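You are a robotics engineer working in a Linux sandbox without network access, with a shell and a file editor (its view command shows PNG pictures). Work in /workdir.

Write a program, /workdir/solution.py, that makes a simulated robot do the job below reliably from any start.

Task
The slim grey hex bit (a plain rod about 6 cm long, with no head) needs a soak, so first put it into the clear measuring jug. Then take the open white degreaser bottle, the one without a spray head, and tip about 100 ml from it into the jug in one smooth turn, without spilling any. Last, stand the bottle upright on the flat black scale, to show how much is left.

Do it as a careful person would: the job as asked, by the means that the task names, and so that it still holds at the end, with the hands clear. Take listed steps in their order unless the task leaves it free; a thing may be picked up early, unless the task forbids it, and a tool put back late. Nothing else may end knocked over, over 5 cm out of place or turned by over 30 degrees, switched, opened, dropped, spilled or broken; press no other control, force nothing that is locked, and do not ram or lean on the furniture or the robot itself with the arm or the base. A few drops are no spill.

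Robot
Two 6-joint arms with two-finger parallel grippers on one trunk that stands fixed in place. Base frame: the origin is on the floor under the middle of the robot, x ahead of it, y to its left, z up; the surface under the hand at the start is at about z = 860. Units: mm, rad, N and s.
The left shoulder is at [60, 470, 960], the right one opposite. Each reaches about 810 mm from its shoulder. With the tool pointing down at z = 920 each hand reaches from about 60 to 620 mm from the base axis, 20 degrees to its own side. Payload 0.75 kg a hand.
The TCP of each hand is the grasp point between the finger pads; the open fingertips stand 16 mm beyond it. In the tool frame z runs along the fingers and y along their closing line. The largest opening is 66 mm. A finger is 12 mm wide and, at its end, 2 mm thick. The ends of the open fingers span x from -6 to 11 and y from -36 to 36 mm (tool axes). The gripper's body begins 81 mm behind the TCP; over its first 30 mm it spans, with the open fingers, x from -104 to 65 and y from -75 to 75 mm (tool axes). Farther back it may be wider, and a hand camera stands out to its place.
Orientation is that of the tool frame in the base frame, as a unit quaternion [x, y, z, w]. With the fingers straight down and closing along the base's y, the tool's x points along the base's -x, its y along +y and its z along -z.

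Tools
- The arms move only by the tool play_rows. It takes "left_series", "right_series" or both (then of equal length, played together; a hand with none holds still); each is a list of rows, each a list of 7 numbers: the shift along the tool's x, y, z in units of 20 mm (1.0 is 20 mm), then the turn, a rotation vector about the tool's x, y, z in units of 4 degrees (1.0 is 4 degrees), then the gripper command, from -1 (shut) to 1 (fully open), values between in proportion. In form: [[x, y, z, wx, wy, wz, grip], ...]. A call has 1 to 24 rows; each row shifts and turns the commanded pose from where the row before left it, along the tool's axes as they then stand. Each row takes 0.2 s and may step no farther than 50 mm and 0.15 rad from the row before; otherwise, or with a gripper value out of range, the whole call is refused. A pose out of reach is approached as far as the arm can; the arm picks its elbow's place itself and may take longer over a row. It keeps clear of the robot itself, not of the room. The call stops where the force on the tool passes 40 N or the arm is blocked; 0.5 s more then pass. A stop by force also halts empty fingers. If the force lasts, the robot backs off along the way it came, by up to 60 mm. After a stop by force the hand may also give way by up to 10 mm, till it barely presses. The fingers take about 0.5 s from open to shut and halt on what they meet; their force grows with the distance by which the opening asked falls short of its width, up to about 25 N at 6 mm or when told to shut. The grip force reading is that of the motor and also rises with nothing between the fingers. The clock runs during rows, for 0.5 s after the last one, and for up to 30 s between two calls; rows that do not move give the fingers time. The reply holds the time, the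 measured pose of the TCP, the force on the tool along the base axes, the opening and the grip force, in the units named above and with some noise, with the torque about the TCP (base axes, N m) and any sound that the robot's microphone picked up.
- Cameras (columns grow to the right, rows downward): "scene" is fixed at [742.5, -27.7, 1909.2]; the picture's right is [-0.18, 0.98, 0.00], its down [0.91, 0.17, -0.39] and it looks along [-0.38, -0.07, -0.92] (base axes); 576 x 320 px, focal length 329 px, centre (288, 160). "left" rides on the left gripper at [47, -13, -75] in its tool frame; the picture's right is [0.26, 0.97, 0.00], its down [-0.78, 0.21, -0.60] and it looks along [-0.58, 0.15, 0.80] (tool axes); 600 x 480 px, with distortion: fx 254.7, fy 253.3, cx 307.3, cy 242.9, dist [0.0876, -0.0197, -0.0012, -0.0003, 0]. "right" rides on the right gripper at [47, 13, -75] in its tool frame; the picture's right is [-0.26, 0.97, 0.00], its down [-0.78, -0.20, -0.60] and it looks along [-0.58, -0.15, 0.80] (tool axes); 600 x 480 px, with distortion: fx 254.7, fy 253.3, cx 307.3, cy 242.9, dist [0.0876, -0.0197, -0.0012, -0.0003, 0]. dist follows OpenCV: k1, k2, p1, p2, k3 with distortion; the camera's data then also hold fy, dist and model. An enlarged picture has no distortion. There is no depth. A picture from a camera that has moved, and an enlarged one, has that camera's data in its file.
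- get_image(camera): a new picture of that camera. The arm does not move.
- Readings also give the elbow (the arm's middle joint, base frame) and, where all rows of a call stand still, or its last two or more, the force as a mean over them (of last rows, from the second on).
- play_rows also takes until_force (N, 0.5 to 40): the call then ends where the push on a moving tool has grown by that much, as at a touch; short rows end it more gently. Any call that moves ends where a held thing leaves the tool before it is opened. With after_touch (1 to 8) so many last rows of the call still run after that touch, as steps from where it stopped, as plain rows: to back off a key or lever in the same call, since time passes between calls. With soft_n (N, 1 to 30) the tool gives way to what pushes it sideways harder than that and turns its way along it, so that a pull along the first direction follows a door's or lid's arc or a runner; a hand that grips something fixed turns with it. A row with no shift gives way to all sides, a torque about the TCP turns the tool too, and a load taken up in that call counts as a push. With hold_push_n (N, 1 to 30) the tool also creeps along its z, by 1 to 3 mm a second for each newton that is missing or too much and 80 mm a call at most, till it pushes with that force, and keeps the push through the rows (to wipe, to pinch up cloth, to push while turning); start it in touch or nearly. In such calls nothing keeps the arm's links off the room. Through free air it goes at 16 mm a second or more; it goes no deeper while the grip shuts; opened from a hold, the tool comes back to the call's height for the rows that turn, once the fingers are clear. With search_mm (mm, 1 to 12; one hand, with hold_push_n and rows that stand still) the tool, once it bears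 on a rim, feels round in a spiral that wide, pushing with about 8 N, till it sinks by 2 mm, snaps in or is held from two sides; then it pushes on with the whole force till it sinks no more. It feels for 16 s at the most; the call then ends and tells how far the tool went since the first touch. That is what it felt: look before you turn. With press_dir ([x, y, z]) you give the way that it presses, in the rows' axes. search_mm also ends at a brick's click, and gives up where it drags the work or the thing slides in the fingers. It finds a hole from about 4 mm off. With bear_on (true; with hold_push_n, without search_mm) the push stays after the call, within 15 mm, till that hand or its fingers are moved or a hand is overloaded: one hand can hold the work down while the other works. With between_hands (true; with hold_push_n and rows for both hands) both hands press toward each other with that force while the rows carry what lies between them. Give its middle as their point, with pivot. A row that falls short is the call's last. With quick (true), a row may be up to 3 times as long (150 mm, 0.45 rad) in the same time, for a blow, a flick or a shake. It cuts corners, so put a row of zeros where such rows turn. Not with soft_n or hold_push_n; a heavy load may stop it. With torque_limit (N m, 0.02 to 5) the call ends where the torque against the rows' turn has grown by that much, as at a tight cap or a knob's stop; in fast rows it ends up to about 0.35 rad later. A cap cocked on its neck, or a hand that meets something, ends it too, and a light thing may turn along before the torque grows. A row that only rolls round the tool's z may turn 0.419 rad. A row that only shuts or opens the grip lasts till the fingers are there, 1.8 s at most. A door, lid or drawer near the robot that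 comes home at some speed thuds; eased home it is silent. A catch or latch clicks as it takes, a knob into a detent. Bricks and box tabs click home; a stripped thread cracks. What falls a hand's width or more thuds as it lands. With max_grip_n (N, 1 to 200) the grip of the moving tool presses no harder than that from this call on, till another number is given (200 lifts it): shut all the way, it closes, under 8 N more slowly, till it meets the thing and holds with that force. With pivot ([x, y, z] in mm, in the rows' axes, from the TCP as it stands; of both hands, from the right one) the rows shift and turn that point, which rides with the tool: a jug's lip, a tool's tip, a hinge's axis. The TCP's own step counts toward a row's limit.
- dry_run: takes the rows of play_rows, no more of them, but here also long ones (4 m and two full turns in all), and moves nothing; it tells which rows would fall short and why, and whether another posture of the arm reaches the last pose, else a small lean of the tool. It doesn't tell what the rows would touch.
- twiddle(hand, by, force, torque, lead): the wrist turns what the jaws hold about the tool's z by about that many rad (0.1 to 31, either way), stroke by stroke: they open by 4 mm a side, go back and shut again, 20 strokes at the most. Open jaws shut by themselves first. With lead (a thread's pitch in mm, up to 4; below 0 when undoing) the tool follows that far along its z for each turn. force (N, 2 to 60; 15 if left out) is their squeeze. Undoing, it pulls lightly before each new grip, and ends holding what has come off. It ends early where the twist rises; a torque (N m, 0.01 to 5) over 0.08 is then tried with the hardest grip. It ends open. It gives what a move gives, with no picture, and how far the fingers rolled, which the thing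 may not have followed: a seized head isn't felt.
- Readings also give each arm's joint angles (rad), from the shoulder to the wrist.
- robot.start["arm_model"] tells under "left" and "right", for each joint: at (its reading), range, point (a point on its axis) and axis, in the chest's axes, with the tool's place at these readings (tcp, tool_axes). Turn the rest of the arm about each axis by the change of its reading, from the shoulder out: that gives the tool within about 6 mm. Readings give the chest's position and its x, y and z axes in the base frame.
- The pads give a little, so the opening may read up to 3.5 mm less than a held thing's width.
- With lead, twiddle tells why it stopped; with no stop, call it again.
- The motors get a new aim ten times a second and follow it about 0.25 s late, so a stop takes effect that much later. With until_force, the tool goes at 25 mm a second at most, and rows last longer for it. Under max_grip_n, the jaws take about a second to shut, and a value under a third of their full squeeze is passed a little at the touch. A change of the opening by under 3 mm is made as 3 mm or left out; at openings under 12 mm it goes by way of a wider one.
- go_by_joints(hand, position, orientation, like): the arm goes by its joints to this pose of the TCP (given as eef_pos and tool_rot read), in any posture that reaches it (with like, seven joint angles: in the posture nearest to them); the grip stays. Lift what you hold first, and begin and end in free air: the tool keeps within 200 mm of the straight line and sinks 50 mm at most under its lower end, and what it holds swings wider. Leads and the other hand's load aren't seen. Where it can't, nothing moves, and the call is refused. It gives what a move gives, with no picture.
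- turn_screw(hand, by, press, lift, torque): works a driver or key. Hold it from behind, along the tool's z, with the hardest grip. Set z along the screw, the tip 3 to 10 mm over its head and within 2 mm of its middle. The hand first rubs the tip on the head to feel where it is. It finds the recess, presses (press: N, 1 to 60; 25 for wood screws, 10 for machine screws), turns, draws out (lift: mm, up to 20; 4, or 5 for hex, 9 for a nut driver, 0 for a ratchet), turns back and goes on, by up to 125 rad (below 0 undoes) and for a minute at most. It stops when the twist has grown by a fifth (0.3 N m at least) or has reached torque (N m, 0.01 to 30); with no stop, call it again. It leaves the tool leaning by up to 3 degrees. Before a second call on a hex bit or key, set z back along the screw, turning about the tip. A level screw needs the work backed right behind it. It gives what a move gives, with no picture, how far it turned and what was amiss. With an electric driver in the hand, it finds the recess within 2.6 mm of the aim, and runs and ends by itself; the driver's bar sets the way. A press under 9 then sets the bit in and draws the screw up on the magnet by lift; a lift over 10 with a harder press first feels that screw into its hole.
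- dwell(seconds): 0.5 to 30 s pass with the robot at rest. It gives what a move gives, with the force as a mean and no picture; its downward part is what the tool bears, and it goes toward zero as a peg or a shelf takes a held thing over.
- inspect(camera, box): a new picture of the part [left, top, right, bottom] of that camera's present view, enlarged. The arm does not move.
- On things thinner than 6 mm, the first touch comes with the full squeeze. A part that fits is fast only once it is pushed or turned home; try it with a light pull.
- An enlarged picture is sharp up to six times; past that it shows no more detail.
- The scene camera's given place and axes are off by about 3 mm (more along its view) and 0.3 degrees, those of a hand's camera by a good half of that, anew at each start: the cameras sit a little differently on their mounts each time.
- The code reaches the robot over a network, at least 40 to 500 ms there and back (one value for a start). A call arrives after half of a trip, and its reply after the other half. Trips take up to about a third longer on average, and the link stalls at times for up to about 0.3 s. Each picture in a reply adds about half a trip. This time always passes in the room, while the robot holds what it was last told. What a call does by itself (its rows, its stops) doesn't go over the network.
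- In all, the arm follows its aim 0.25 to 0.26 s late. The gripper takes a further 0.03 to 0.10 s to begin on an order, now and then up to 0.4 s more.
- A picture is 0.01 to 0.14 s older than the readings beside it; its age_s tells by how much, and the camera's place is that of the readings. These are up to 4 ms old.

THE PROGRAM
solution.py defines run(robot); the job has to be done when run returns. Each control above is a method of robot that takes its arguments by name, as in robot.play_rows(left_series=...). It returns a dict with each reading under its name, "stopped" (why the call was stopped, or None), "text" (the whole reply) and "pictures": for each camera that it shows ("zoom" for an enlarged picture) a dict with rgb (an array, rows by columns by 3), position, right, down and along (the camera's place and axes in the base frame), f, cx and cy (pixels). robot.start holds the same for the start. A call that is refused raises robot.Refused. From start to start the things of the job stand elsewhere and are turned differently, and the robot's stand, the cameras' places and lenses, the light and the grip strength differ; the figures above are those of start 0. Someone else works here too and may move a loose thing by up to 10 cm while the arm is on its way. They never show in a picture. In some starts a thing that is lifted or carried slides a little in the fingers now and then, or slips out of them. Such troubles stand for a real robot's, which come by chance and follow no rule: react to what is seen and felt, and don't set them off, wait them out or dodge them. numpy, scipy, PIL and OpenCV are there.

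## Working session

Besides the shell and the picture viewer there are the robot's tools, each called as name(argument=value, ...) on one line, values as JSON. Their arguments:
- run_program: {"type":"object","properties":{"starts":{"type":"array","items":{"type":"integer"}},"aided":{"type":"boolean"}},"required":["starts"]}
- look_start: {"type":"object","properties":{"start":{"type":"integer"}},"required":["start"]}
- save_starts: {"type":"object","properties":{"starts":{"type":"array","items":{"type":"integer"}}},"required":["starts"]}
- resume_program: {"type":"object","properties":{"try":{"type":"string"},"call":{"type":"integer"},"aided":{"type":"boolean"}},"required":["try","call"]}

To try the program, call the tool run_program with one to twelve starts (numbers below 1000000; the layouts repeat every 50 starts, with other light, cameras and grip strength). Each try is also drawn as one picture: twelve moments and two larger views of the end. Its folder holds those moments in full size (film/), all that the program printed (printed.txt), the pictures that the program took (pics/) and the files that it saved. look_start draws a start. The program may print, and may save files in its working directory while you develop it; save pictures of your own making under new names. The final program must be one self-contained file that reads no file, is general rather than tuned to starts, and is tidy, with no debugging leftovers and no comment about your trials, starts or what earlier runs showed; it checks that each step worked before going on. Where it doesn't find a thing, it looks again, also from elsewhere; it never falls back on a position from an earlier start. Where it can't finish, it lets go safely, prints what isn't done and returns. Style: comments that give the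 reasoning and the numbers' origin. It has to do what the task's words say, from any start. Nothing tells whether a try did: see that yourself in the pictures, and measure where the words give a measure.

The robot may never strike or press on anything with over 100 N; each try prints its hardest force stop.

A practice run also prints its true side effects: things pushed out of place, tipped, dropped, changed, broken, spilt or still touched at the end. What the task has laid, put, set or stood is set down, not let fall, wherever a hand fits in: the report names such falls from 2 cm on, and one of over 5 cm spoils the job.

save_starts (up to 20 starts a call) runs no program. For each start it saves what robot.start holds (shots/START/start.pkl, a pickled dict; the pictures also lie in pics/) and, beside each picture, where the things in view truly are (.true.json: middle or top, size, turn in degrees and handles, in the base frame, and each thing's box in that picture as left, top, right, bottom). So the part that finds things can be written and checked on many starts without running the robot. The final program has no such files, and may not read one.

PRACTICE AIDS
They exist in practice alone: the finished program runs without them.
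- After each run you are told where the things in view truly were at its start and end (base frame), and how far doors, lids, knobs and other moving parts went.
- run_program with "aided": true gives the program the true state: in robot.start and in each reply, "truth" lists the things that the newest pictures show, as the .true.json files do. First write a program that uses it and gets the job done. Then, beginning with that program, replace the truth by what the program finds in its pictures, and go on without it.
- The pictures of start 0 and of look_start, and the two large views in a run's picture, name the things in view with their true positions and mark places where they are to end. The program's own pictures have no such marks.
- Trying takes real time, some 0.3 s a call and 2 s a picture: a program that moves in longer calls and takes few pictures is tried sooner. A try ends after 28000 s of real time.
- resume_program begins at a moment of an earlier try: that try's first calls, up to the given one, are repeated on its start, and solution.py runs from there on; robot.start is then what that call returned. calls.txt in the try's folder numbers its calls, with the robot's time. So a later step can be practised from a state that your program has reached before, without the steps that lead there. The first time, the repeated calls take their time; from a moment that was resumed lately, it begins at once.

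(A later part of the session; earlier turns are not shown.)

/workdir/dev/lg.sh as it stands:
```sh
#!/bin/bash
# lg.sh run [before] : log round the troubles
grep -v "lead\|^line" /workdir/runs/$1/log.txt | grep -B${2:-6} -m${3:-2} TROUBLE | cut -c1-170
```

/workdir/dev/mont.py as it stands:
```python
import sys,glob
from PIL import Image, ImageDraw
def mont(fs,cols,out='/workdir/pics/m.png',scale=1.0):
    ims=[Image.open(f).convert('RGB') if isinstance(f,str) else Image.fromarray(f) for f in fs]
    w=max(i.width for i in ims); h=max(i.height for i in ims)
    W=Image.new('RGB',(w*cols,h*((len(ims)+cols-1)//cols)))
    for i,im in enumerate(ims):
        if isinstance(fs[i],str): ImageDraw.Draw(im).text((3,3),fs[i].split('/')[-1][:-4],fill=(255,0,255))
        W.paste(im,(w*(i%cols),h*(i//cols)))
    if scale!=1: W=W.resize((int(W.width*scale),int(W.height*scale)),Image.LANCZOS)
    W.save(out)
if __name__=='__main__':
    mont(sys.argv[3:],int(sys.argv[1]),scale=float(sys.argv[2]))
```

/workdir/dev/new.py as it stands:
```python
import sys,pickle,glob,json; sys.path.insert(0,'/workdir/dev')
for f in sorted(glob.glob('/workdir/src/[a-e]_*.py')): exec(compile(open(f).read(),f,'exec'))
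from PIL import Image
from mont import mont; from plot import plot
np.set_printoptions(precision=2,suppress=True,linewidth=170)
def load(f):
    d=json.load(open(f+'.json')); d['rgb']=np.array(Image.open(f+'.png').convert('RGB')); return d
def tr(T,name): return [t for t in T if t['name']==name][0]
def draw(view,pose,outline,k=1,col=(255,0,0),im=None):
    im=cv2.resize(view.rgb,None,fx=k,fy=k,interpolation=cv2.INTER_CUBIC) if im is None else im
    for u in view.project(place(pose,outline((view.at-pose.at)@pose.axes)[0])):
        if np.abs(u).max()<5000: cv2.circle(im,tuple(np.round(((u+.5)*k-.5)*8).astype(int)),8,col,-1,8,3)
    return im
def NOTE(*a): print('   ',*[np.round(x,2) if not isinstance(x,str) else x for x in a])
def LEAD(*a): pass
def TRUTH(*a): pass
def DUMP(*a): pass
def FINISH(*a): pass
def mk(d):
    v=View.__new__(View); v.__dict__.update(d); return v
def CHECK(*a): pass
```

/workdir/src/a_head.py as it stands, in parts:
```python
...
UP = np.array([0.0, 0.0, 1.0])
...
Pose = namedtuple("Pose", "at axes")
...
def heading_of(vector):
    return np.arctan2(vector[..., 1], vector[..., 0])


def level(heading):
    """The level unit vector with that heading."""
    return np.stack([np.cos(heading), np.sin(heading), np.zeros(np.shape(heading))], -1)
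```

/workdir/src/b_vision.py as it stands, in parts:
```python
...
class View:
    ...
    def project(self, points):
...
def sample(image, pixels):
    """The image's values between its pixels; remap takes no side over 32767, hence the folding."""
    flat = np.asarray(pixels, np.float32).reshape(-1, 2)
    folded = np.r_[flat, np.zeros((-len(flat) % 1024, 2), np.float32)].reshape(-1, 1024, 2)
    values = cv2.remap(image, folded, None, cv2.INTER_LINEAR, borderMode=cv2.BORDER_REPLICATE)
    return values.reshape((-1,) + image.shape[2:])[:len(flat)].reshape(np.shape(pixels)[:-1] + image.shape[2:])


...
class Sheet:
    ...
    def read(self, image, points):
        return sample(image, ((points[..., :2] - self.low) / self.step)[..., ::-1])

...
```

run_program(starts=[1,3,7,4], aided=true)

```text
start 1: the program ran to its end; ended at 337 s after 215 calls; force stops 0; side effects: none; picture: runs/017_start1/film.png
truly, at the start (base frame, mm): long hex bit middle [356.0, -50.0, 865.0], turned -90.0 degrees; jug top [352.0, 129.0, 864.0], turned -35.0 degrees; degreaser bottle middle [384.0, -130.0, 954.0], turned 57.0 degrees; measuring jug middle [364.0, 121.0, 932.0], turned -35.0 degrees; kitchen scale pan top [638.0, 50.0, 878.0], turned -90.0 degrees; stem bolt middle [599.0, 433.0, 905.0], turned to 0.0 degrees (shut -720.0, open 760.0); paint brush middle [555.0, -560.0, 868.0], turned -86.0 degrees; handlebar stem middle [586.0, 494.0, 880.0], turned -78.0 degrees; brake lever middle [538.0, 323.0, 868.0], turned -165.0 degrees; grease tin middle [585.0, -360.0, 871.0], turned -90.0 degrees; brake lever arm middle [524.0, 257.0, 867.0], turned to -0.0 degrees (shut 0.0, open 32.0); sponge middle [350.0, 800.0, 876.0]; rag drawer middle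 [441.0, -510.0, 734.0], slid to 0.0 (shut 0.0, open 340.0)
truly, at the end (base frame, mm): jug top [352.0, 129.0, 864.0], turned -35.0 degrees; degreaser bottle middle [637.0, 52.0, 972.0], turned 47.0 degrees; measuring jug middle [364.0, 121.0, 932.0], turned -35.0 degrees; paint brush middle [555.0, -560.0, 868.0], turned -86.0 degrees; brake lever middle [538.0, 323.0, 868.0], turned -165.0 degrees; handlebar stem middle [586.0, 494.0, 880.0], turned -78.0 degrees; grease tin middle [585.0, -360.0, 871.0], turned -90.0 degrees; brake lever arm middle [524.0, 257.0, 867.0], turned to -0.0 degrees (shut 0.0, open 32.0)
truly, parts that move: stem bolt turns from -720 (shut) to 760 (open) degrees: 0 at the start, 0 to 0 on the way, 0 at the end; brake lever arm turns from 0 (shut) to 32 (open) degrees: -0 at the start, -0 to -0 on the way, -0 at the end; rag drawer slides from 0 (shut) to 340 (open) mm: 0 at the start, 0 to 0 on the way, 0 at the end; brake lever screw turns from -720 (shut) to 760 (open) degrees: 0 at the start, 0 to 0 on the way, 0 at the end; kitchen scale tare button slides from 0 (shut) to 2 (open) mm: -0 at the start, -0 to -0 on the way, -0 at the end; tube drawer slides from 0 (shut) to 340 (open) mm: 0 at the start, 0 to 0 on the way, 0 at the end; rack clamp bolt turns from -720 (shut) to 760 (open) degrees: 0 at the start, 0 to 0 on the way, 0 at the end; rear lamp button slides from 0 (shut) to 2 (open) mm: -0 at the start, -0 to -0 on the way, -0 at the end
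Attempt 1: row 1 steps farther than a row can; nothing moved
Done, with 106 ml in the jug.

start 3: the program ran to its end; ended at 307 s after 172 calls; force stops 0; side effects: none; picture: runs/017_start3/film.png
truly, at the start (base frame, mm): long hex bit middle [306.0, 50.0, 865.0], turned -90.0 degrees; jug top [297.0, 216.0, 864.0], turned -147.0 degrees; degreaser bottle middle [313.0, -65.0, 954.0], turned -136.0 degrees; measuring jug middle [285.0, 208.0, 932.0], turned -147.0 degrees; kitchen scale pan top [588.0, 150.0, 878.0], turned -90.0 degrees; paint brush middle [505.0, -460.0, 868.0], turned -86.0 degrees; spare seat post middle [588.0, -554.0, 874.0], turned -90.0 degrees; bike bottle cap middle [700.0, -550.0, 1065.0], turned -82.0 degrees; brake lever arm middle [474.0, 357.0, 867.0], turned to -0.0 degrees (shut 0.0, open 32.0); grease tin middle [535.0, -260.0, 871.0], turned -90.0 degrees; brake lever screw middle [473.0, 419.0, 881.0], turned to 0.0 degrees (shut -720.0, open 760.0); brake lever middle [488.0, 423.0, 868.0], turned -165.0 degrees
truly, at the end (base frame, mm): jug top [297.0, 216.0, 864.0], turned -147.0 degrees; degreaser bottle middle [590.0, 153.0, 972.0], turned -89.0 degrees; measuring jug middle [285.0, 208.0, 932.0], turned -147.0 degrees; brake lever middle [488.0, 423.0, 868.0], turned -165.0 degrees; paint brush middle [505.0, -460.0, 868.0], turned -86.0 degrees; brake lever arm middle [474.0, 357.0, 867.0], turned to -0.0 degrees (shut 0.0, open 32.0); handlebar stem middle [536.0, 594.0, 880.0], turned -78.0 degrees; spare seat post middle [588.0, -554.0, 874.0], turned -90.0 degrees; bike bottle cap middle [700.0, -550.0, 1065.0], turned -82.0 degrees; grease tin middle [535.0, -260.0, 871.0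], turned -90.0 degrees; rack clamp middle [599.0, 383.0, 867.0], turned -60.0 degrees
truly, parts that move: brake lever arm turns from 0 (shut) to 32 (open) degrees: -0 at the start, -0 to -0 on the way, -0 at the end; brake lever screw turns from -720 (shut) to 760 (open) degrees: 0 at the start, 0 to 0 on the way, 0 at the end; rack clamp bolt turns from -720 (shut) to 760 (open) degrees: 0 at the start, 0 to 0 on the way, 0 at the end; stem bolt turns from -720 (shut) to 760 (open) degrees: 0 at the start, 0 to 0 on the way, 0 at the end; kitchen scale tare button slides from 0 (shut) to 2 (open) mm: -0 at the start, -0 to -0 on the way, -0 at the end; spray bottle trigger turns from 0 (shut) to 20 (open) degrees: -0 at the start, -0 to -0 on the way, -0 at the end; gauge needle turns from 0 (shut) to 270 (open) degrees: 44.9 at the start, 44.9 to 44.9 on the way, 44.9 at the end; front lamp button slides from 0 (shut) to 2 (open) mm: -0 at the start, -0 to -0 on the way, -0 at the end
Attempt 1: the jug is no longer where it was
Not done: the jug holds 127 ml

start 7: the program crashed; ended at 66 s after 36 calls; force stops 0; side effects: none; picture: runs/017_start7/film.png
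truly, at the start (base frame, mm): long hex bit middle [306.0, -150.0, 865.0], turned -90.0 degrees; jug top [341.0, -9.0, 864.0], turned 77.0 degrees; degreaser bottle middle [439.0, -327.0, 954.0], turned -102.0 degrees; measuring jug middle [344.0, 5.0, 932.0], turned 77.0 degrees; kitchen scale pan top [588.0, -50.0, 878.0], turned -90.0 degrees; sponge middle [300.0, 700.0, 876.0]; handlebar stem middle [536.0, 394.0, 880.0], turned -78.0 degrees; greasy sprocket middle [540.0, 600.0, 863.0], turned -90.0 degrees; cleaning brush middle [545.0, -240.0, 877.0], turned -5.0 degrees; brake lever screw middle [473.0, 219.0, 881.0], turned to 0.0 degrees (shut -720.0, open 760.0); sanding block middle [550.0, -340.0, 875.0], turned 0.0 degrees; brake lever middle [488.0, 223.0, 868.0], turned -165.0 degrees; crank bolt middle [629.0, 444.0, 880.0], turned to 0.0 degrees (shut -720.0, open 760.0); spare crank arm middle [621.0, 363.0, 870.0], turned -96.0 degrees; grease tin middle [535.0, -460.0, 871.0], turned -90.0 degrees
truly, at the end (base frame, mm): long hex bit middle [338.0, -21.0, 869.0], turned -33.0 degrees; jug top [341.0, -9.0, 864.0], turned 77.0 degrees; degreaser bottle middle [439.0, -327.0, 954.0], turned -102.0 degrees; measuring jug middle [344.0, 5.0, 932.0], turned 77.0 degrees; kitchen scale pan top [588.0, -50.0, 878.0], turned -90.0 degrees; brake lever screw middle [473.0, 219.0, 881.0], turned to 0.0 degrees (shut -720.0, open 760.0); brake lever arm middle [474.0, 157.0, 867.0], turned to -0.0 degrees (shut 0.0, open 32.0); brake lever middle [488.0, 223.0, 868.0], turned -165.0 degrees; grease tin middle [535.0, -460.0, 871.0], turned -90.0 degrees; stem bolt middle [549.0, 333.0, 905.0], turned to 0.0 degrees (shut -720.0, open 760.0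); paint brush middle [505.0, -660.0, 868.0], turned -86.0 degrees; sanding block middle [550.0, -340.0, 875.0], turned 0.0 degrees; handlebar stem middle [536.0, 394.0, 880.0], turned -78.0 degrees; rack clamp bolt middle [609.0, 166.0, 879.0], turned to 0.0 degrees (shut -720.0, open 760.0); rack clamp middle [599.0, 183.0, 867.0], turned -60.0 degrees; cleaning brush middle [545.0, -240.0, 877.0], turned -5.0 degrees
truly, parts that move: brake lever screw turns from -720 (shut) to 760 (open) degrees: 0 at the start, 0 to 0 on the way, 0 at the end; crank bolt turns from -720 (shut) to 760 (open) degrees: 0 at the start, 0 to 0 on the way, 0 at the end; stem bolt turns from -720 (shut) to 760 (open) degrees: 0 at the start, 0 to 0 on the way, 0 at the end; kitchen scale tare button slides from 0 (shut) to 2 (open) mm: -0 at the start, -0 to -0 on the way, -0 at the end; brake lever arm turns from 0 (shut) to 32 (open) degrees: -0 at the start, -0 to -0 on the way, -0 at the end; rack clamp bolt turns from -720 (shut) to 760 (open) degrees: 0 at the start, 0 to 0 on the way, 0 at the end
Traceback (most recent call last):
  File "solution.py", line 1751, in run
    job.work()
    ~~~~~~~~^^
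  File "solution.py", line 1218, in work
    self.pour()
    ~~~~~~~~~^^
  File "solution.py", line 1791, in pour_weighing
    self.park(self.other(arm)); self.calibrate(arm)
                                ~~~~~~~~~~~~~~^^^^^
  File "solution.py", line 1310, in calibrate
    view = self.look_from_above(arm, heading)
  File "solution.py", line 1303, in look_from_above
    return self.look(arm)
           ~~~~~~~~~^^^^^
  File "solution.py", line 1243, in look
    found = self.map.locate(view, 0.5 if arm.located else 1.0)
  File "solution.py", line 254, in locate
    step, score = self._best_step(guess, *patches, spread * scale)
                  ~~~~~~~~~~~~~~~^^^^^^^^^^^^^^^^^^^^^^^^^^^^^^^^^
  File "solution.py", line 297, in _best_step
    values = scores(steps)
  File "solution.py", line 293, in scores
    return (sample(stack, cells[..., ::-1]) * within) @ weights - 0.02 * ((steps / spread) ** 2).sum(1)
            ~~~~~~^^^^^^^^^^^^^^^^^^^^^^^^^
  File "solution.py", line 128, in sample
    values = cv2.remap(image, folded, None, cv2.INTER_LINEAR, borderMode=cv2.BORDER_REPLICATE)
cv2.error: OpenCV(4.12.0) /io/opencv/modules/imgproc/src/imgwarp.cpp:1713: error: (-215:Assertion failed) dst.cols < SHRT_MAX && dst.rows < SHRT_MAX && src.cols < SHRT_MAX && src.rows < SHRT_MAX in function 'remap'

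start 4: the program ran to its end; ended at 203 s after 142 calls; force stops 8, the hardest at 40 N; side effects: degreaser is still touched; picture: runs/017_start4/film.png
truly, at the start (base frame, mm): long hex bit middle [406.0, 50.0, 865.0], turned -90.0 degrees; jug top [408.0, 165.0, 864.0], turned 87.0 degrees; degreaser bottle middle [503.0, -156.0, 954.0], turned -26.0 degrees; measuring jug middle [409.0, 180.0, 932.0], turned 87.0 degrees; kitchen scale pan top [688.0, 150.0, 878.0], turned -90.0 degrees; brake lever screw middle [573.0, 419.0, 881.0], turned to 0.0 degrees (shut -720.0, open 760.0); brake lever middle [588.0, 423.0, 868.0], turned -165.0 degrees; brake lever arm middle [574.0, 357.0, 867.0], turned to -0.0 degrees (shut 0.0, open 32.0); paint brush middle [605.0, -460.0, 868.0], turned -86.0 degrees; stem bolt middle [649.0, 533.0, 905.0], turned to 0.0 degrees (shut -720.0, open 760.0)
truly, at the end (base frame, mm): long hex bit middle [397.0, 175.0, 869.0], turned 56.0 degrees; jug top [408.0, 165.0, 864.0], turned 87.0 degrees; degreaser bottle middle [447.0, -201.0, 987.0], turned -38.0 degrees; measuring jug middle [409.0, 180.0, 932.0], turned 87.0 degrees; kitchen scale pan top [688.0, 150.0, 878.0], turned -90.0 degrees; grease tin middle [635.0, -260.0, 871.0], turned -90.0 degrees; sanding block middle [650.0, -140.0, 875.0], turned 0.0 degrees; cleaning brush middle [645.0, -40.0, 877.0], turned -5.0 degrees; paint brush middle [605.0, -460.0, 868.0], turned -86.0 degrees; nut middle [745.0, -145.0, 864.0], turned 10.0 degrees; kitchen scale tare button middle [584.0, 95.0, 879.0], slid to -0.0 (shut 0.0, open 2.0); bolt middle [775.0, -100.0, 869.0], turned -30.0 degrees; rag drawer middle [491.0, -410.0, 734.0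], slid to 0.0 (shut 0.0, open 340.0); washer middle [800.0, -190.0, 861.0], turned 50.0 degrees
truly, parts that move: brake lever screw turns from -720 (shut) to 760 (open) degrees: 0 at the start, 0 to 0 on the way, 0 at the end; brake lever arm turns from 0 (shut) to 32 (open) degrees: -0 at the start, -0 to -0 on the way, -0 at the end; stem bolt turns from -720 (shut) to 760 (open) degrees: 0 at the start, 0 to 0 on the way, 0 at the end; kitchen scale tare button slides from 0 (shut) to 2 (open) mm: -0 at the start, -0 to -0 on the way, -0 at the end; tube drawer slides from 0 (shut) to 340 (open) mm: 0 at the start, 0 to 0 on the way, 0 at the end; rack clamp bolt turns from -720 (shut) to 760 (open) degrees: 0 at the start, 0 to 0 on the way, 0 at the end; rag drawer slides from 0 (shut) to 340 (open) mm: 0 at the start, 0 to 0 on the way, 0 at the end
Attempt 1: the left hand was stopped: stopped in row 5 (left hand): the force on the tool passed its limit at 40 N (the readings are from after the stop); the commanded pose is now the measured one
Attempt 2: the left hand was stopped: stopped in row 4 (left hand): the force on the tool passed its limit at 40 N (the readings are from after the stop); the commanded pose is now the measured one
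Attempt 3: the left hand was stopped: stopped in row 4 (left hand): the force on the tool passed its limit at 40 N (the readings are from after the stop); the commanded pose is now the measured one
Attempt 4: the left hand was stopped: stopped in row 4 (left hand): the force on the tool passed its limit at 40 N (the readings are from after the stop); the commanded pose is now the measured one
Attempt 5: the left hand was stopped: stopped in row 5 (left hand): the force on the tool passed its limit at 40 N (the readings are from after the stop); the commanded pose is now the measured one
Attempt 6: the left hand was stopped: stopped in row 3 (left hand): the force on the tool passed its limit at 40 N (the readings are from after the stop); the commanded pose is now the measured one
Attempt 7: the left hand was stopped: stopped in row 2 (left hand): the force on the tool passed its limit at 40 N (the readings are from after the stop); the commanded pose is now the measured one
While letting go: the left hand was stopped: stopped in row 4 (left hand): the force on the tool passed its limit at 40 N (the readings are from after the stop); the commanded pose is now the measured one
Not done: the degreaser is not poured; the bottle is not on the scale
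```

```bash
cd /workdir && grep -A26 -m1 "^neck gap" runs/017_start4/log.txt | cut -c1-190; grep "take bottle" runs/017_start4/log.txt; echo == 1; grep -B7 -m1 TROUBLE runs/017_start1/log.txt | cut -c1-190; echo == 3;  dev/lg.sh 017_start3 5 1; for s in 1 3; do grep "^fill\|^pour\|^watch\|^tilt\|^volume\|truth tipped" runs/017_start$s/log.txt | cut -c1-150; done
```

```text
neck gap 27.7 27.5
   lead left t 105.9 [ 0 -1 -1 -1 -1  1] [ 1. -6.  6. -3. -2.  7.] [ -5. -58.  -7. -13.  -1.  15.   0.  -6.   6. -19.   4.   7.]
line left [-0.3  -0.88 -1.49] [-0.24  0.02  0.02] 0
look left NOT LOCATED
bottle fit [ 0.7  -2.36 -0.35] [-0.01  0.5 ] 0.94
held [ -8.77   1.71 177.39] [ 504.14 -156.6   873.47] 27.7
   truth held {'centre': [502.0, -159.0, 967.0], 'yaw': -26.0, 'tilt': 0, 'foot_top_z': [873.0, 1061.0]} [ 504.12 -155.78  967.47]
   lead left t 108.9 [ 0 -1 -1 -1  1  1] [  2. -17.  23.  29.  -7. -34.] [ -5. -75.  13.   7.  -5.   5.   0. -15.  16.  -9.  -3. -13.]
line left [-0.18 -1.87 -5.48] [0.68 0.42 0.13] 0
in place [ 0.72 -0.86  0.01] 0.5 0.7
TROUBLE the left hand was stopped: stopped in row 5 (left hand): the force on the tool passed its limit at 40 N (the readings are from after the stop); the commanded pose is now the measured
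TROUBLE the left hand was stopped: stopped in row 4 (left hand): the force on the tool passed its limit at 40 N (the readings are from after the stop); the commanded pose is now the measured
TROUBLE the left hand was stopped: stopped in row 4 (left hand): the force on the tool passed its limit at 40 N (the readings are from after the stop); the commanded pose is now the measured
TROUBLE the left hand was stopped: stopped in row 4 (left hand): the force on the tool passed its limit at 40 N (the readings are from after the stop); the commanded pose is now the measured
TROUBLE the left hand was stopped: stopped in row 5 (left hand): the force on the tool passed its limit at 40 N (the readings are from after the stop); the commanded pose is now the measured
   lead left t 126.8 [ 0 -1  1  1  0 -1] [ -1.  42. -19.   2.  -5.   4.] [ -5. -55.   4.   8.  -5.   8.   0.  -5.  -3.  -7.  -3. -12.]
line left [-2.01  7.75 20.91] [-1.47 -0.42  0.37] 0
in place [ 0.74 -0.83 -0.02] 0.51 0.7
   lead left t 129.5 [-1  1 -1 -1 -1  1] [  3.  24. -37. -63.  -1.  68.] [ -2. -45. -16. -12.  -5.  18.   2.  15. -13. -17.  -3.   8.]
look left NOT LOCATED
bottle fit [ 0.41 -0.87 -0.48] [-0.51  1.08] 0.94
held [ -9.65   2.09 177.94] [ 451.1  -193.94  930.41] 27.7
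   truth held {'centre': [448.0, -195.0, 1025.0], 'yaw': -38.0, 'tilt': 1, 'foot_top_z': [930.0, 1120.0]} [ 450.27 -192.17 1024.39]
   lead left t 132.5 [ 0  1  1  1  1 -1] [ 4. -8. 21.  5.  2. -7.] [ -2. -49.  -6.  -9.  -5.  11.   2.   8.   7. -12.  -1.   5.]
   lead left t 133.6 [ 1 -1  1  1  0 -1] [  1.  -8.   7.  18.   1. -17.] [ -2. -40.  -3.  -9.  -5.  -6.   3.   8.  14.   6.  -1.   5.]
   lead left t 134.5 [ 1 -1  1  1  0 -1] [ -2.  -5. -18. -34.   4.  40.] [ -3. -45. -12. -19.  -5.  14.   1.   5.  -4. -14.  -1.  15.]
   lead left t 135.9 [ 0 -1 -1 -1  1  1] [ -2.   3.   5.  16.   4. -13.] [ -3. -42.  -7.  -3.  -5.   7.   1.   7.  -1.  -6.   2.   1.]
take bottle left 25.0 [1. 0. 0.]
take bottle left 18.0 [1. 0. 0.]
== 1
   lead left t 190.1 [ 0  1  1 -1 -1  1] [  1. -12.  11. -24.   2.  28.] [ -2. -53.  -7. -26.   2.  -2.  -0.  -9.  18.  -6.   8.  15.]
   lead left t 191.3 [ 0 -1  1 -1  1  1] [  1. -10.   6.   3.   0.   3.] [ -2. -59.  -4. -23.   2.  -0.  -0.  -9.  24.  -4.   8.  19.]
   lead left t 192.6 [ 0 -1  1  1  0  1] [ -0.   5.  -9. -11.  -1.  -9.] [ -2. -53.  -8. -29.   2.  -4.  -0.  -6.  15. -16.   8.  10.]
   lead left t 193.6 [ 0  1 -1 -1  0 -1] [ 1.  7.  4.  7.  1. 11.] [ -2. -53.  -5. -22.   2.   6.  -0.   1.  17. -12.   8.  15.]
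line left [-0.35 -0.17  7.51] [-0.9   0.17  0.1 ] 3
neck miss [ 0.99  1.3  -7.29]
   lead left t 195.9 [1 1 1 1 0 1] [  3.  -2.  -6.   3.  -0. -10.] [ -2. -54.  -7. -20.   2.   1.   3.  -1.  11. -10.   8.   5.]
TROUBLE row 1 steps farther than a row can; nothing moved
== 3
bottle [592.16 147.97 878.  ] [0.72 0.22 0.17]
take bottle left 35.0 [1. 0. 0.]
look left NOT LOCATED
in place [-0.21  0.39  0.01] 0.38 0.31
jug [299.31 213.12 860.  ] 0.52 0.4
TROUBLE the jug is no longer where it was
fill 66.0 0.04 [114.   31.5]
pour left -91.94 -1 232.43
watch [ -75.51 -280.73  134.88] [1.38 1.75 1.11] 0.32
tilt 93.36 91.12 [ 0.85 -0.47  0.02]
   truth tipped {'centre': [465.0, 122.0, 1082.0], 'yaw': 91.0, 'tilt': 91, 'foot_top_z': [1036.0, 1127.0]} [ 456.99  124.78 1081.86]
volume 42.74 42.74 11.6
volume 59.42 58.58 14.14
volume 52.74 58.73 8.15
volume 61.1 61.26 4.84
volume 73.39 69.2 5.03
volume 71.57 75.02 6.88
volume 71.57 73.85 2.96
volume 78.84 76.3 1.64
volume 104.46 97.5 10.59
tilt 0.0 0.94 [0.74 1.9  3.96]
poured 106.3
fill 65.5 0.06 [106.    5.5]
pour left -17.01 -1 230.61
watch [  83.11 -284.71  122.39] [-1.66 -0.36  1.91] 0.49
tilt 93.47 93.48 [ 3.57  1.14 -0.  ]
   truth tipped {'centre': [332.0, 320.0, 1087.0], 'yaw': 89.0, 'tilt': 95, 'foot_top_z': [1044.0, 1130.0]} [ 333.92  318.53 1085.71]
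volume 69.76 69.76 8.66
volume 93.45 90.94 16.17
tilt 0.0 0.69 [-3.88 -0.67  4.07]
poured 126.62
```

View /workdir/runs/017_start4/film.png

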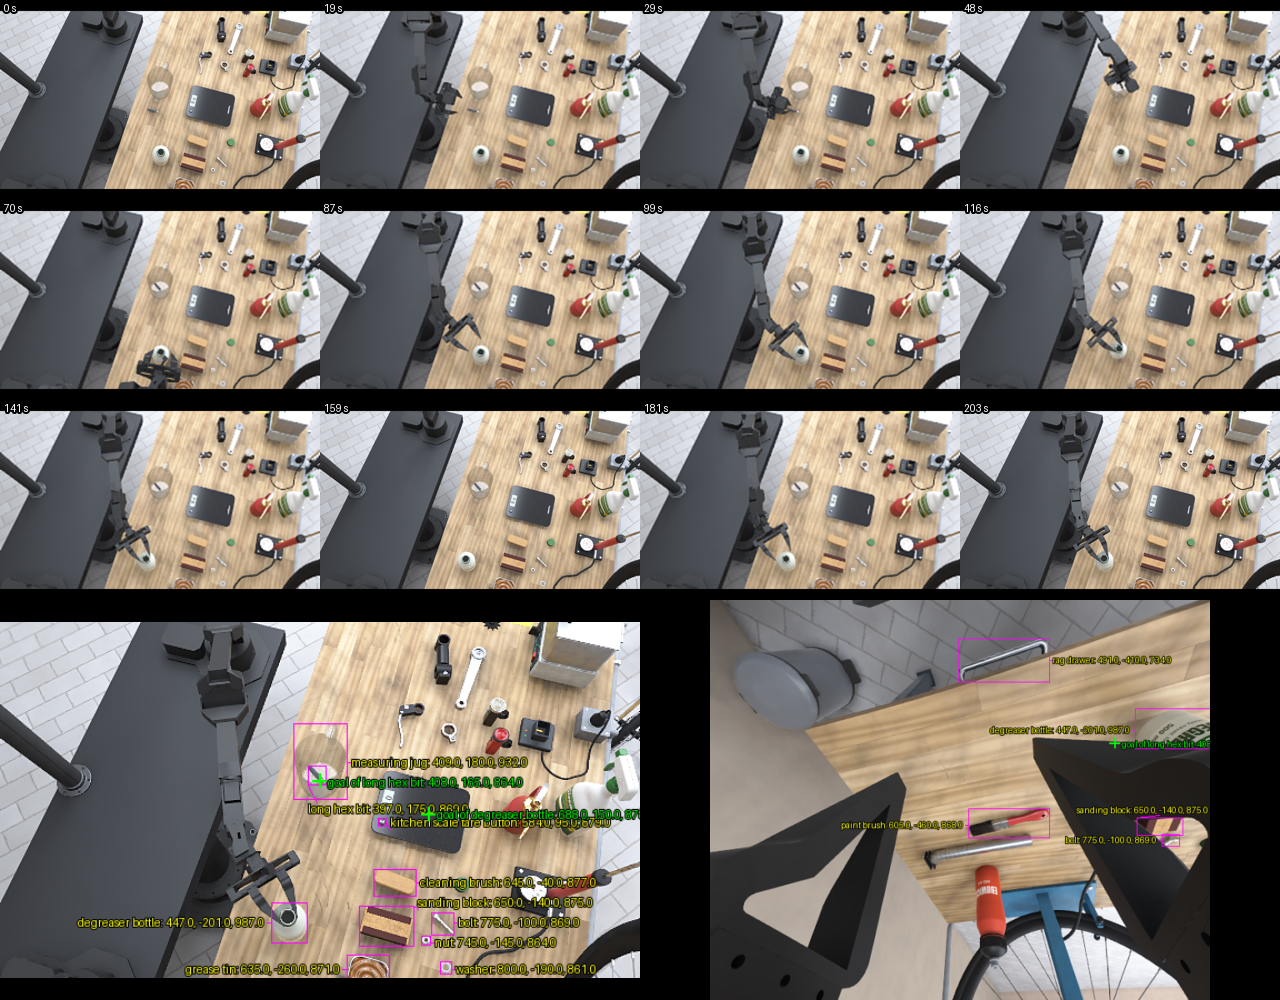

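```bash
cd /workdir && python3 dev/mont.py 4 0.5 runs/017_start1/display0.png runs/017_start1/display.png runs/017_start3/display0.png runs/017_start3/display.png; cat > dev/g3.py <<'E'
exec(open('/workdir/dev/new.py').read())
def pour_times(d):
    L=[l.split() for l in open(f'runs/{d}/calls.txt')]; n=len([x for x in pickle.load(open(f'runs/{d}/dumps.pkl','rb')) if x[0]=='pour'])
    for i in range(len(L)-n-2,0,-1):
        if L[i][3]=='play_rows' and float(L[i][1])-float(L[i-1][1])>5.2 and all(l[3]=='inspect' for l in L[i+1:i+n]) and L[i+n][3]=='play_rows' and float(L[i+n][1])-float(L[i+n-1][1])>5.2:
            return np.array([float(l[1]) for l in L[i+1:i+n+1]])-float(L[i][1])
if __name__=='__main__':
  for d in sys.argv[1:]: print(d,pour_times(d))
E
python3 dev/g3.py 015_start0 015_start8 016_start2 017_start1 017_start3;  grep "^fill\|^pour\|^tilt\|^volume\|truth tipped" runs/016_start2/log.txt | cut -c1-150
```

```text
015_start0 [ 0.4  1.5  2.7  3.7  4.9  6.   7.1  8.3  9.4 15.4]
015_start8 [ 0.1  0.8  1.4  2.1  2.7  3.4  4.   4.7  5.3  6.   6.6  7.2  7.9  8.5  9.2  9.8 10.5 15.9]
016_start2 [0.1 0.6 1.2 1.8 2.4 7.8]
017_start1 [ 0.3  1.3  2.3  3.4  4.4  5.4  6.4  7.5  8.5  9.5 15.3]
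017_start3 [0.3 1.3 2.4 8.2]
fill 65.5 0.06 [103.5   5.5]
pour left -11.91 -1 230.61
tilt 93.47 92.77 [1.1  0.91 1.47]
   truth tipped {'centre': [386.0, 291.0, 1103.0], 'yaw': -6.0, 'tilt': 95, 'foot_top_z': [1046.0, 1160.0]} [ 388.81  303.38 1086.  ]
volume 69.76 69.76 13.68
volume 71.57 73.55 7.75
volume 86.13 84.68 9.2
volume 97.11 95.64 9.66
tilt 0.0 1.39 [-3.16  1.6   8.8 ]
poured 100.78
```

View /workdir/pics/m.png

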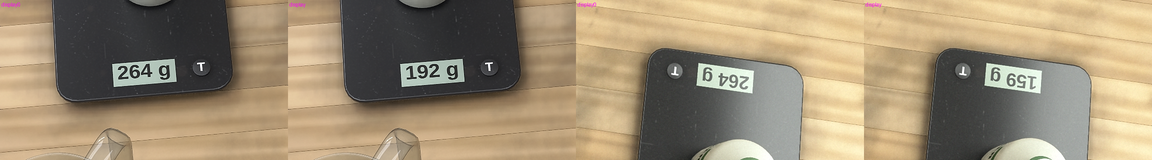

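```bash
cd /workdir && cat > dev/g4.py <<'E'
exec(open('/workdir/dev/new.py').read())
ims=[]
for d in sys.argv[1:]:
    D=pickle.load(open(f'runs/{d}/dumps.pkl','rb'))
    P=[mk(x[1]) for x in D if x[0]=='pour']; E=[x for x in D if x[0]=='empty'][-1]
    e=mk(E[1]); jug=Pose(*E[2][0]); v=P[-1]
    hs=np.arange(28,-4,-0.1); bore=47+0.072*np.maximum(hs,0)
    h0=heading_of(jug.at-e.at)
    ang=h0+np.r_[np.linspace(-1,1,260),np.pi+np.linspace(-1,1,260)]
    a=sample(v.rgb,v.project(jug.at+level(ang)*bore[:,None,None]+hs[:,None,None]*UP)).copy()
    a=np.clip((a.astype(float)-a.mean())*1.8+128,0,255).astype(np.uint8)
    for h in range(0,28,4): a[int((28-h)*10),::8]=(255,0,0)
    ims+=[a]
    print(d,(e.at-jug.at).round(),jug.at)
ims.append(cv2.resize(np.array(Image.open('runs/016_start2/display.png')),(520,290)))
mont(ims,3,scale=1)
E
python3 dev/g4.py 015_start0 015_start8 016_start2 017_start1 017_start3
```

```text
015_start0 [ -71. -284.  130.] [371.34 159.54 860.95]
015_start8 [ 81. 285. 138.] [328.91  92.27 861.34]
016_start2 [-148. -262.  128.] [366.62 197.61 861.38]
017_start1 [ -75. -281.  135.] [348.59 130.25 861.11]
017_start3 [  83. -285.  122.] [297.85 212.67 861.91]
```

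View /workdir/pics/m.png

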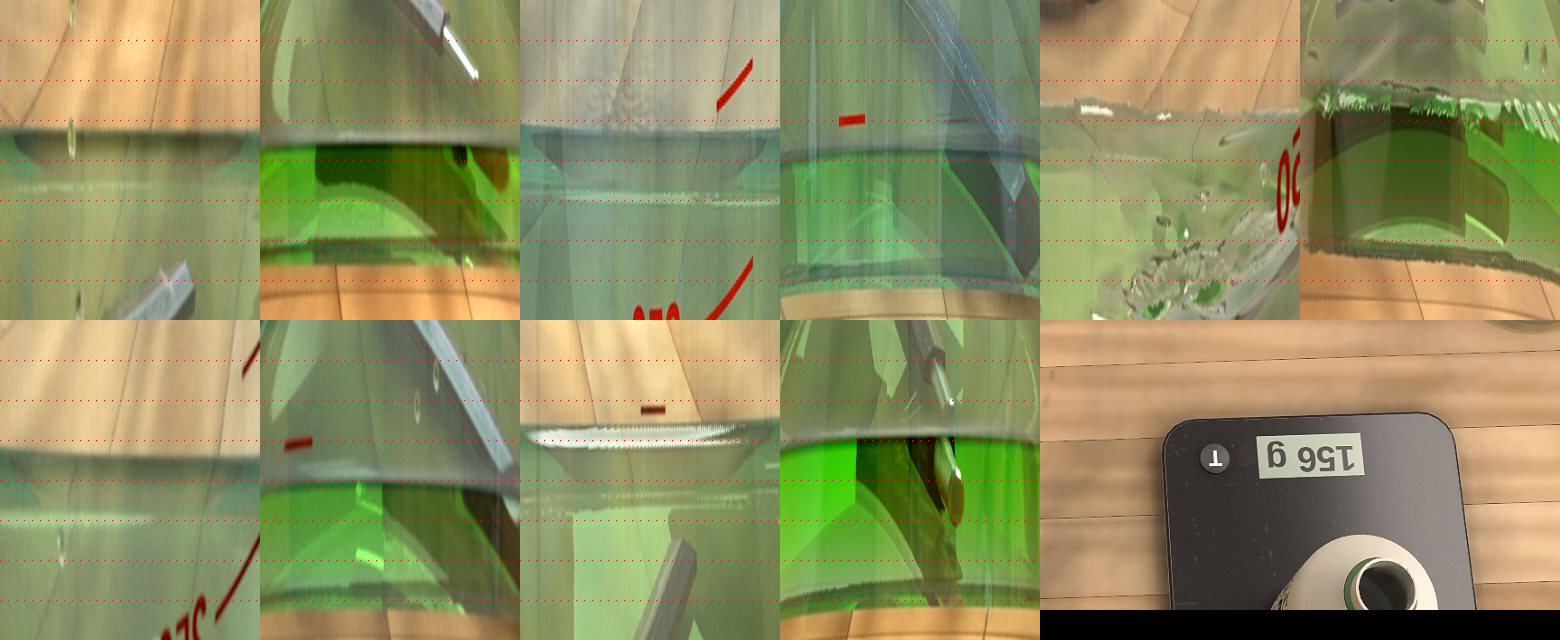

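```bash
cd /workdir && ls -la . src dev runs | head -120 && wc -l src/*.py && cat dev/mk.sh && cat src/a_head.py
```

```text
.:
total 132
drwxr-xr-x  9 agent agent  4096 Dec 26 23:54 .
drwxr-xr-x 22 root  root   4096 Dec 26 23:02 ..
drwxr-xr-x  2 agent agent  4096 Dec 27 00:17 __pycache__
drwxr-xr-x  2 agent agent  4096 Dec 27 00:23 dev
drwxr-xr-x  2 agent agent  4096 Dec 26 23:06 pics
drwxr-xr-x 32 agent agent  4096 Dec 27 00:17 runs
drwxr-xr-x 22 agent agent  4096 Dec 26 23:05 shots
-rw-r--r--  1 agent agent 90153 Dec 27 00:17 solution.py
drwxr-xr-x  2 agent agent  4096 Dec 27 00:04 src
drwxr-xr-x  3 agent agent  4096 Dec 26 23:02 start0
-rw-r--r--  1 agent agent   778 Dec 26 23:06 tab.py

dev:
total 108
drwxr-xr-x 2 agent agent 4096 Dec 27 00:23 .
drwxr-xr-x 9 agent agent 4096 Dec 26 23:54 ..
-rw-r--r-- 1 agent agent  433 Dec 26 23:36 base.py
-rw-r--r-- 1 agent agent 1326 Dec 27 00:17 dbg.py
-rw-r--r-- 1 agent agent 1972 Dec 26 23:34 e1.py
-rw-r--r-- 1 agent agent  375 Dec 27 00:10 g.py
-rw-r--r-- 1 agent agent  688 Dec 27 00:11 g2.py
-rw-r--r-- 1 agent agent  577 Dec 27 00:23 g3.py
-rw-r--r-- 1 agent agent  797 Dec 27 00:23 g4.py
-rw-r--r-- 1 agent agent  775 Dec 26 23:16 grid.py
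-rwxr-xr-x 1 agent agent  154 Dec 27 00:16 lg.sh
-rw-r--r-- 1 agent agent 7900 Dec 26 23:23 lib0.py
-rwxr-xr-x 1 agent agent  109 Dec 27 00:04 mk.sh
-rw-r--r-- 1 agent agent  697 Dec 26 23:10 mont.py
-rw-r--r-- 1 agent agent 1061 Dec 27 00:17 new.py
-rw-r--r-- 1 agent agent 1110 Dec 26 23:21 plot.py
-rw-r--r-- 1 agent agent  877 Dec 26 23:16 prof.py
-rw-r--r-- 1 agent agent 1220 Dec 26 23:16 prof2.py
-rw-r--r-- 1 agent agent 4132 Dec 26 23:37 reg.py
-rw-r--r-- 1 agent agent 1393 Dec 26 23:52 t.py
-rw-r--r-- 1 agent agent  477 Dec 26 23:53 t2.py
-rw-r--r-- 1 agent agent 7137 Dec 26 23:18 vis.py
-rw-r--r-- 1 agent agent  969 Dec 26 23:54 x1.py
-rw-r--r-- 1 agent agent  619 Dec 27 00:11 x2.py

runs:
total 128
drwxr-xr-x 32 agent agent 4096 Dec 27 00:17 .
drwxr-xr-x  9 agent agent 4096 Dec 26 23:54 ..
drwxr-xr-x  3 agent agent 4096 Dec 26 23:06 002_start1
drwxr-xr-x  4 agent agent 4096 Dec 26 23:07 003_start1
drwxr-xr-x  4 agent agent 4096 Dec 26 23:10 004_start1
drwxr-xr-x  4 agent agent 4096 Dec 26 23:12 005_start1
drwxr-xr-x  4 agent agent 4096 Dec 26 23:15 006_start1
drwxr-xr-x  4 agent agent 4096 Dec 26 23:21 007_start1
drwxr-xr-x  4 agent agent 4096 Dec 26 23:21 007_start5
drwxr-xr-x  4 agent agent 4096 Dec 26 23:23 008_start1
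drwxr-xr-x  4 agent agent 4096 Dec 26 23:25 009_start1
drwxr-xr-x  4 agent agent 4096 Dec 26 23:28 010_start8
drwxr-xr-x  4 agent agent 4096 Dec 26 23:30 011_start8
drwxr-xr-x  4 agent agent 4096 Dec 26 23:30 012_start8
drwxr-xr-x  4 agent agent 4096 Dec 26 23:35 013_start19
drwxr-xr-x  4 agent agent 4096 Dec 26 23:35 013_start4
drwxr-xr-x  4 agent agent 4096 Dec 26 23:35 013_start50
drwxr-xr-x  4 agent agent 4096 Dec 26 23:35 013_start52
drwxr-xr-x  4 agent agent 4096 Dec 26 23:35 013_start57
drwxr-xr-x  4 agent agent 4096 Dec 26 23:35 013_start8
drwxr-xr-x  4 agent agent 4096 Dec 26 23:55 014_start0
drwxr-xr-x  4 agent agent 4096 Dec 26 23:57 014_start8
drwxr-xr-x  4 agent agent 4096 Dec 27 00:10 015_start0
drwxr-xr-x  4 agent agent 4096 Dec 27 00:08 015_start8
drwxr-xr-x  4 agent agent 4096 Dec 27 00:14 016_start1
drwxr-xr-x  4 agent agent 4096 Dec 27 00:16 016_start2
drwxr-xr-x  4 agent agent 4096 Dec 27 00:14 016_start3
drwxr-xr-x  4 agent agent 4096 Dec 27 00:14 016_start7
drwxr-xr-x  4 agent agent 4096 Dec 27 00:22 017_start1
drwxr-xr-x  4 agent agent 4096 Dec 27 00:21 017_start3
drwxr-xr-x  4 agent agent 4096 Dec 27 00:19 017_start4
drwxr-xr-x  4 agent agent 4096 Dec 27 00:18 017_start7

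src:
total 108
drwxr-xr-x 2 agent agent  4096 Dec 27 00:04 .
drwxr-xr-x 9 agent agent  4096 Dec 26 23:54 ..
-rw-r--r-- 1 agent agent  2124 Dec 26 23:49 a_head.py
-rw-r--r-- 1 agent agent 26825 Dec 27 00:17 b_vision.py
-rw-r--r-- 1 agent agent  3365 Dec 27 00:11 b_zliquid.py
-rw-r--r-- 1 agent agent 10222 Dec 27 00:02 c_arm.py
-rw-r--r-- 1 agent agent 16690 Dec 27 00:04 d_room.py
-rw-r--r-- 1 agent agent 28367 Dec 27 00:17 e_job.py
-rw-r--r-- 1 agent agent   615 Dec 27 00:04 f_run.py
   70 src/a_head.py
  508 src/b_vision.py
   69 src/b_zliquid.py
  197 src/c_arm.py
  321 src/d_room.py
  577 src/e_job.py
   20 src/f_run.py
 1762 total
#!/bin/bash
cd /workdir; cat src/[a-f]_*.py dev/dbg.py "$@" > solution.py; python3 -m py_compile solution.py
"""Put the hex bit into the jug, pour 100 ml of degreaser on it, stand the bottle on the scale.

Units: mm, ml, s, and rad unless a name or comment says degrees. Places are in the base frame as
the fixed scene camera sees it. The joint readings miss the true hand by degrees, so each hand is
located in that same frame by matching the wood grain in its own picture with a map of the bench.
"""
import copy
import itertools
import time
from collections import namedtuple

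import cv2
import numpy as np
from scipy.spatial import cKDTree
from scipy.spatial.transform import Rotation

BENCH = 860.0  # height of the bench top, from the robot's description
UP = np.array([0.0, 0.0, 1.0])

# A place and the three axes (columns) of a thing or a tool; both may carry leading array axes.
Pose = namedtuple("Pose", "at axes")


class Trouble(Exception):
    """A step did not work out; the job looks again and repeats it."""


def norm(v):
    return np.linalg.norm(v, axis=-1)


def unit(v):
    return v / (norm(v)[..., None] + 1e-12)


def turn(vector):
    """The rotation matrices of rotation vectors."""
    vector = np.asarray(vector, float)
    return Rotation.from_rotvec(vector.reshape(-1, 3)).as_matrix().reshape(vector.shape + (3,))


def turn_of(matrix):
    """The rotation vectors of rotation matrices."""
    return Rotation.from_matrix(matrix.reshape(-1, 3, 3)).as_rotvec().reshape(matrix.shape[:-1])


def about(axis, angle):
    """Rotations about the x (0), y (1) or z (2) axis."""
    return turn(np.multiply.outer(angle, np.eye(3)[axis]))


def place(pose, points):
    """Points given in a pose's own axes, in the base frame."""
    return np.asarray(pose.at)[..., None, :] + points @ np.swapaxes(pose.axes, -1, -2)


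def standing(x, y, heading=0.0):
    """The pose of a thing that rests on the bench."""
    return Pose(np.array([x, y, BENCH]), about(2, heading))


def heading_of(vector):
    return np.arctan2(vector[..., 1], vector[..., 0])


def level(heading):
    """The level unit vector with that heading."""
    return np.stack([np.cos(heading), np.sin(heading), np.zeros(np.shape(heading))], -1)
```

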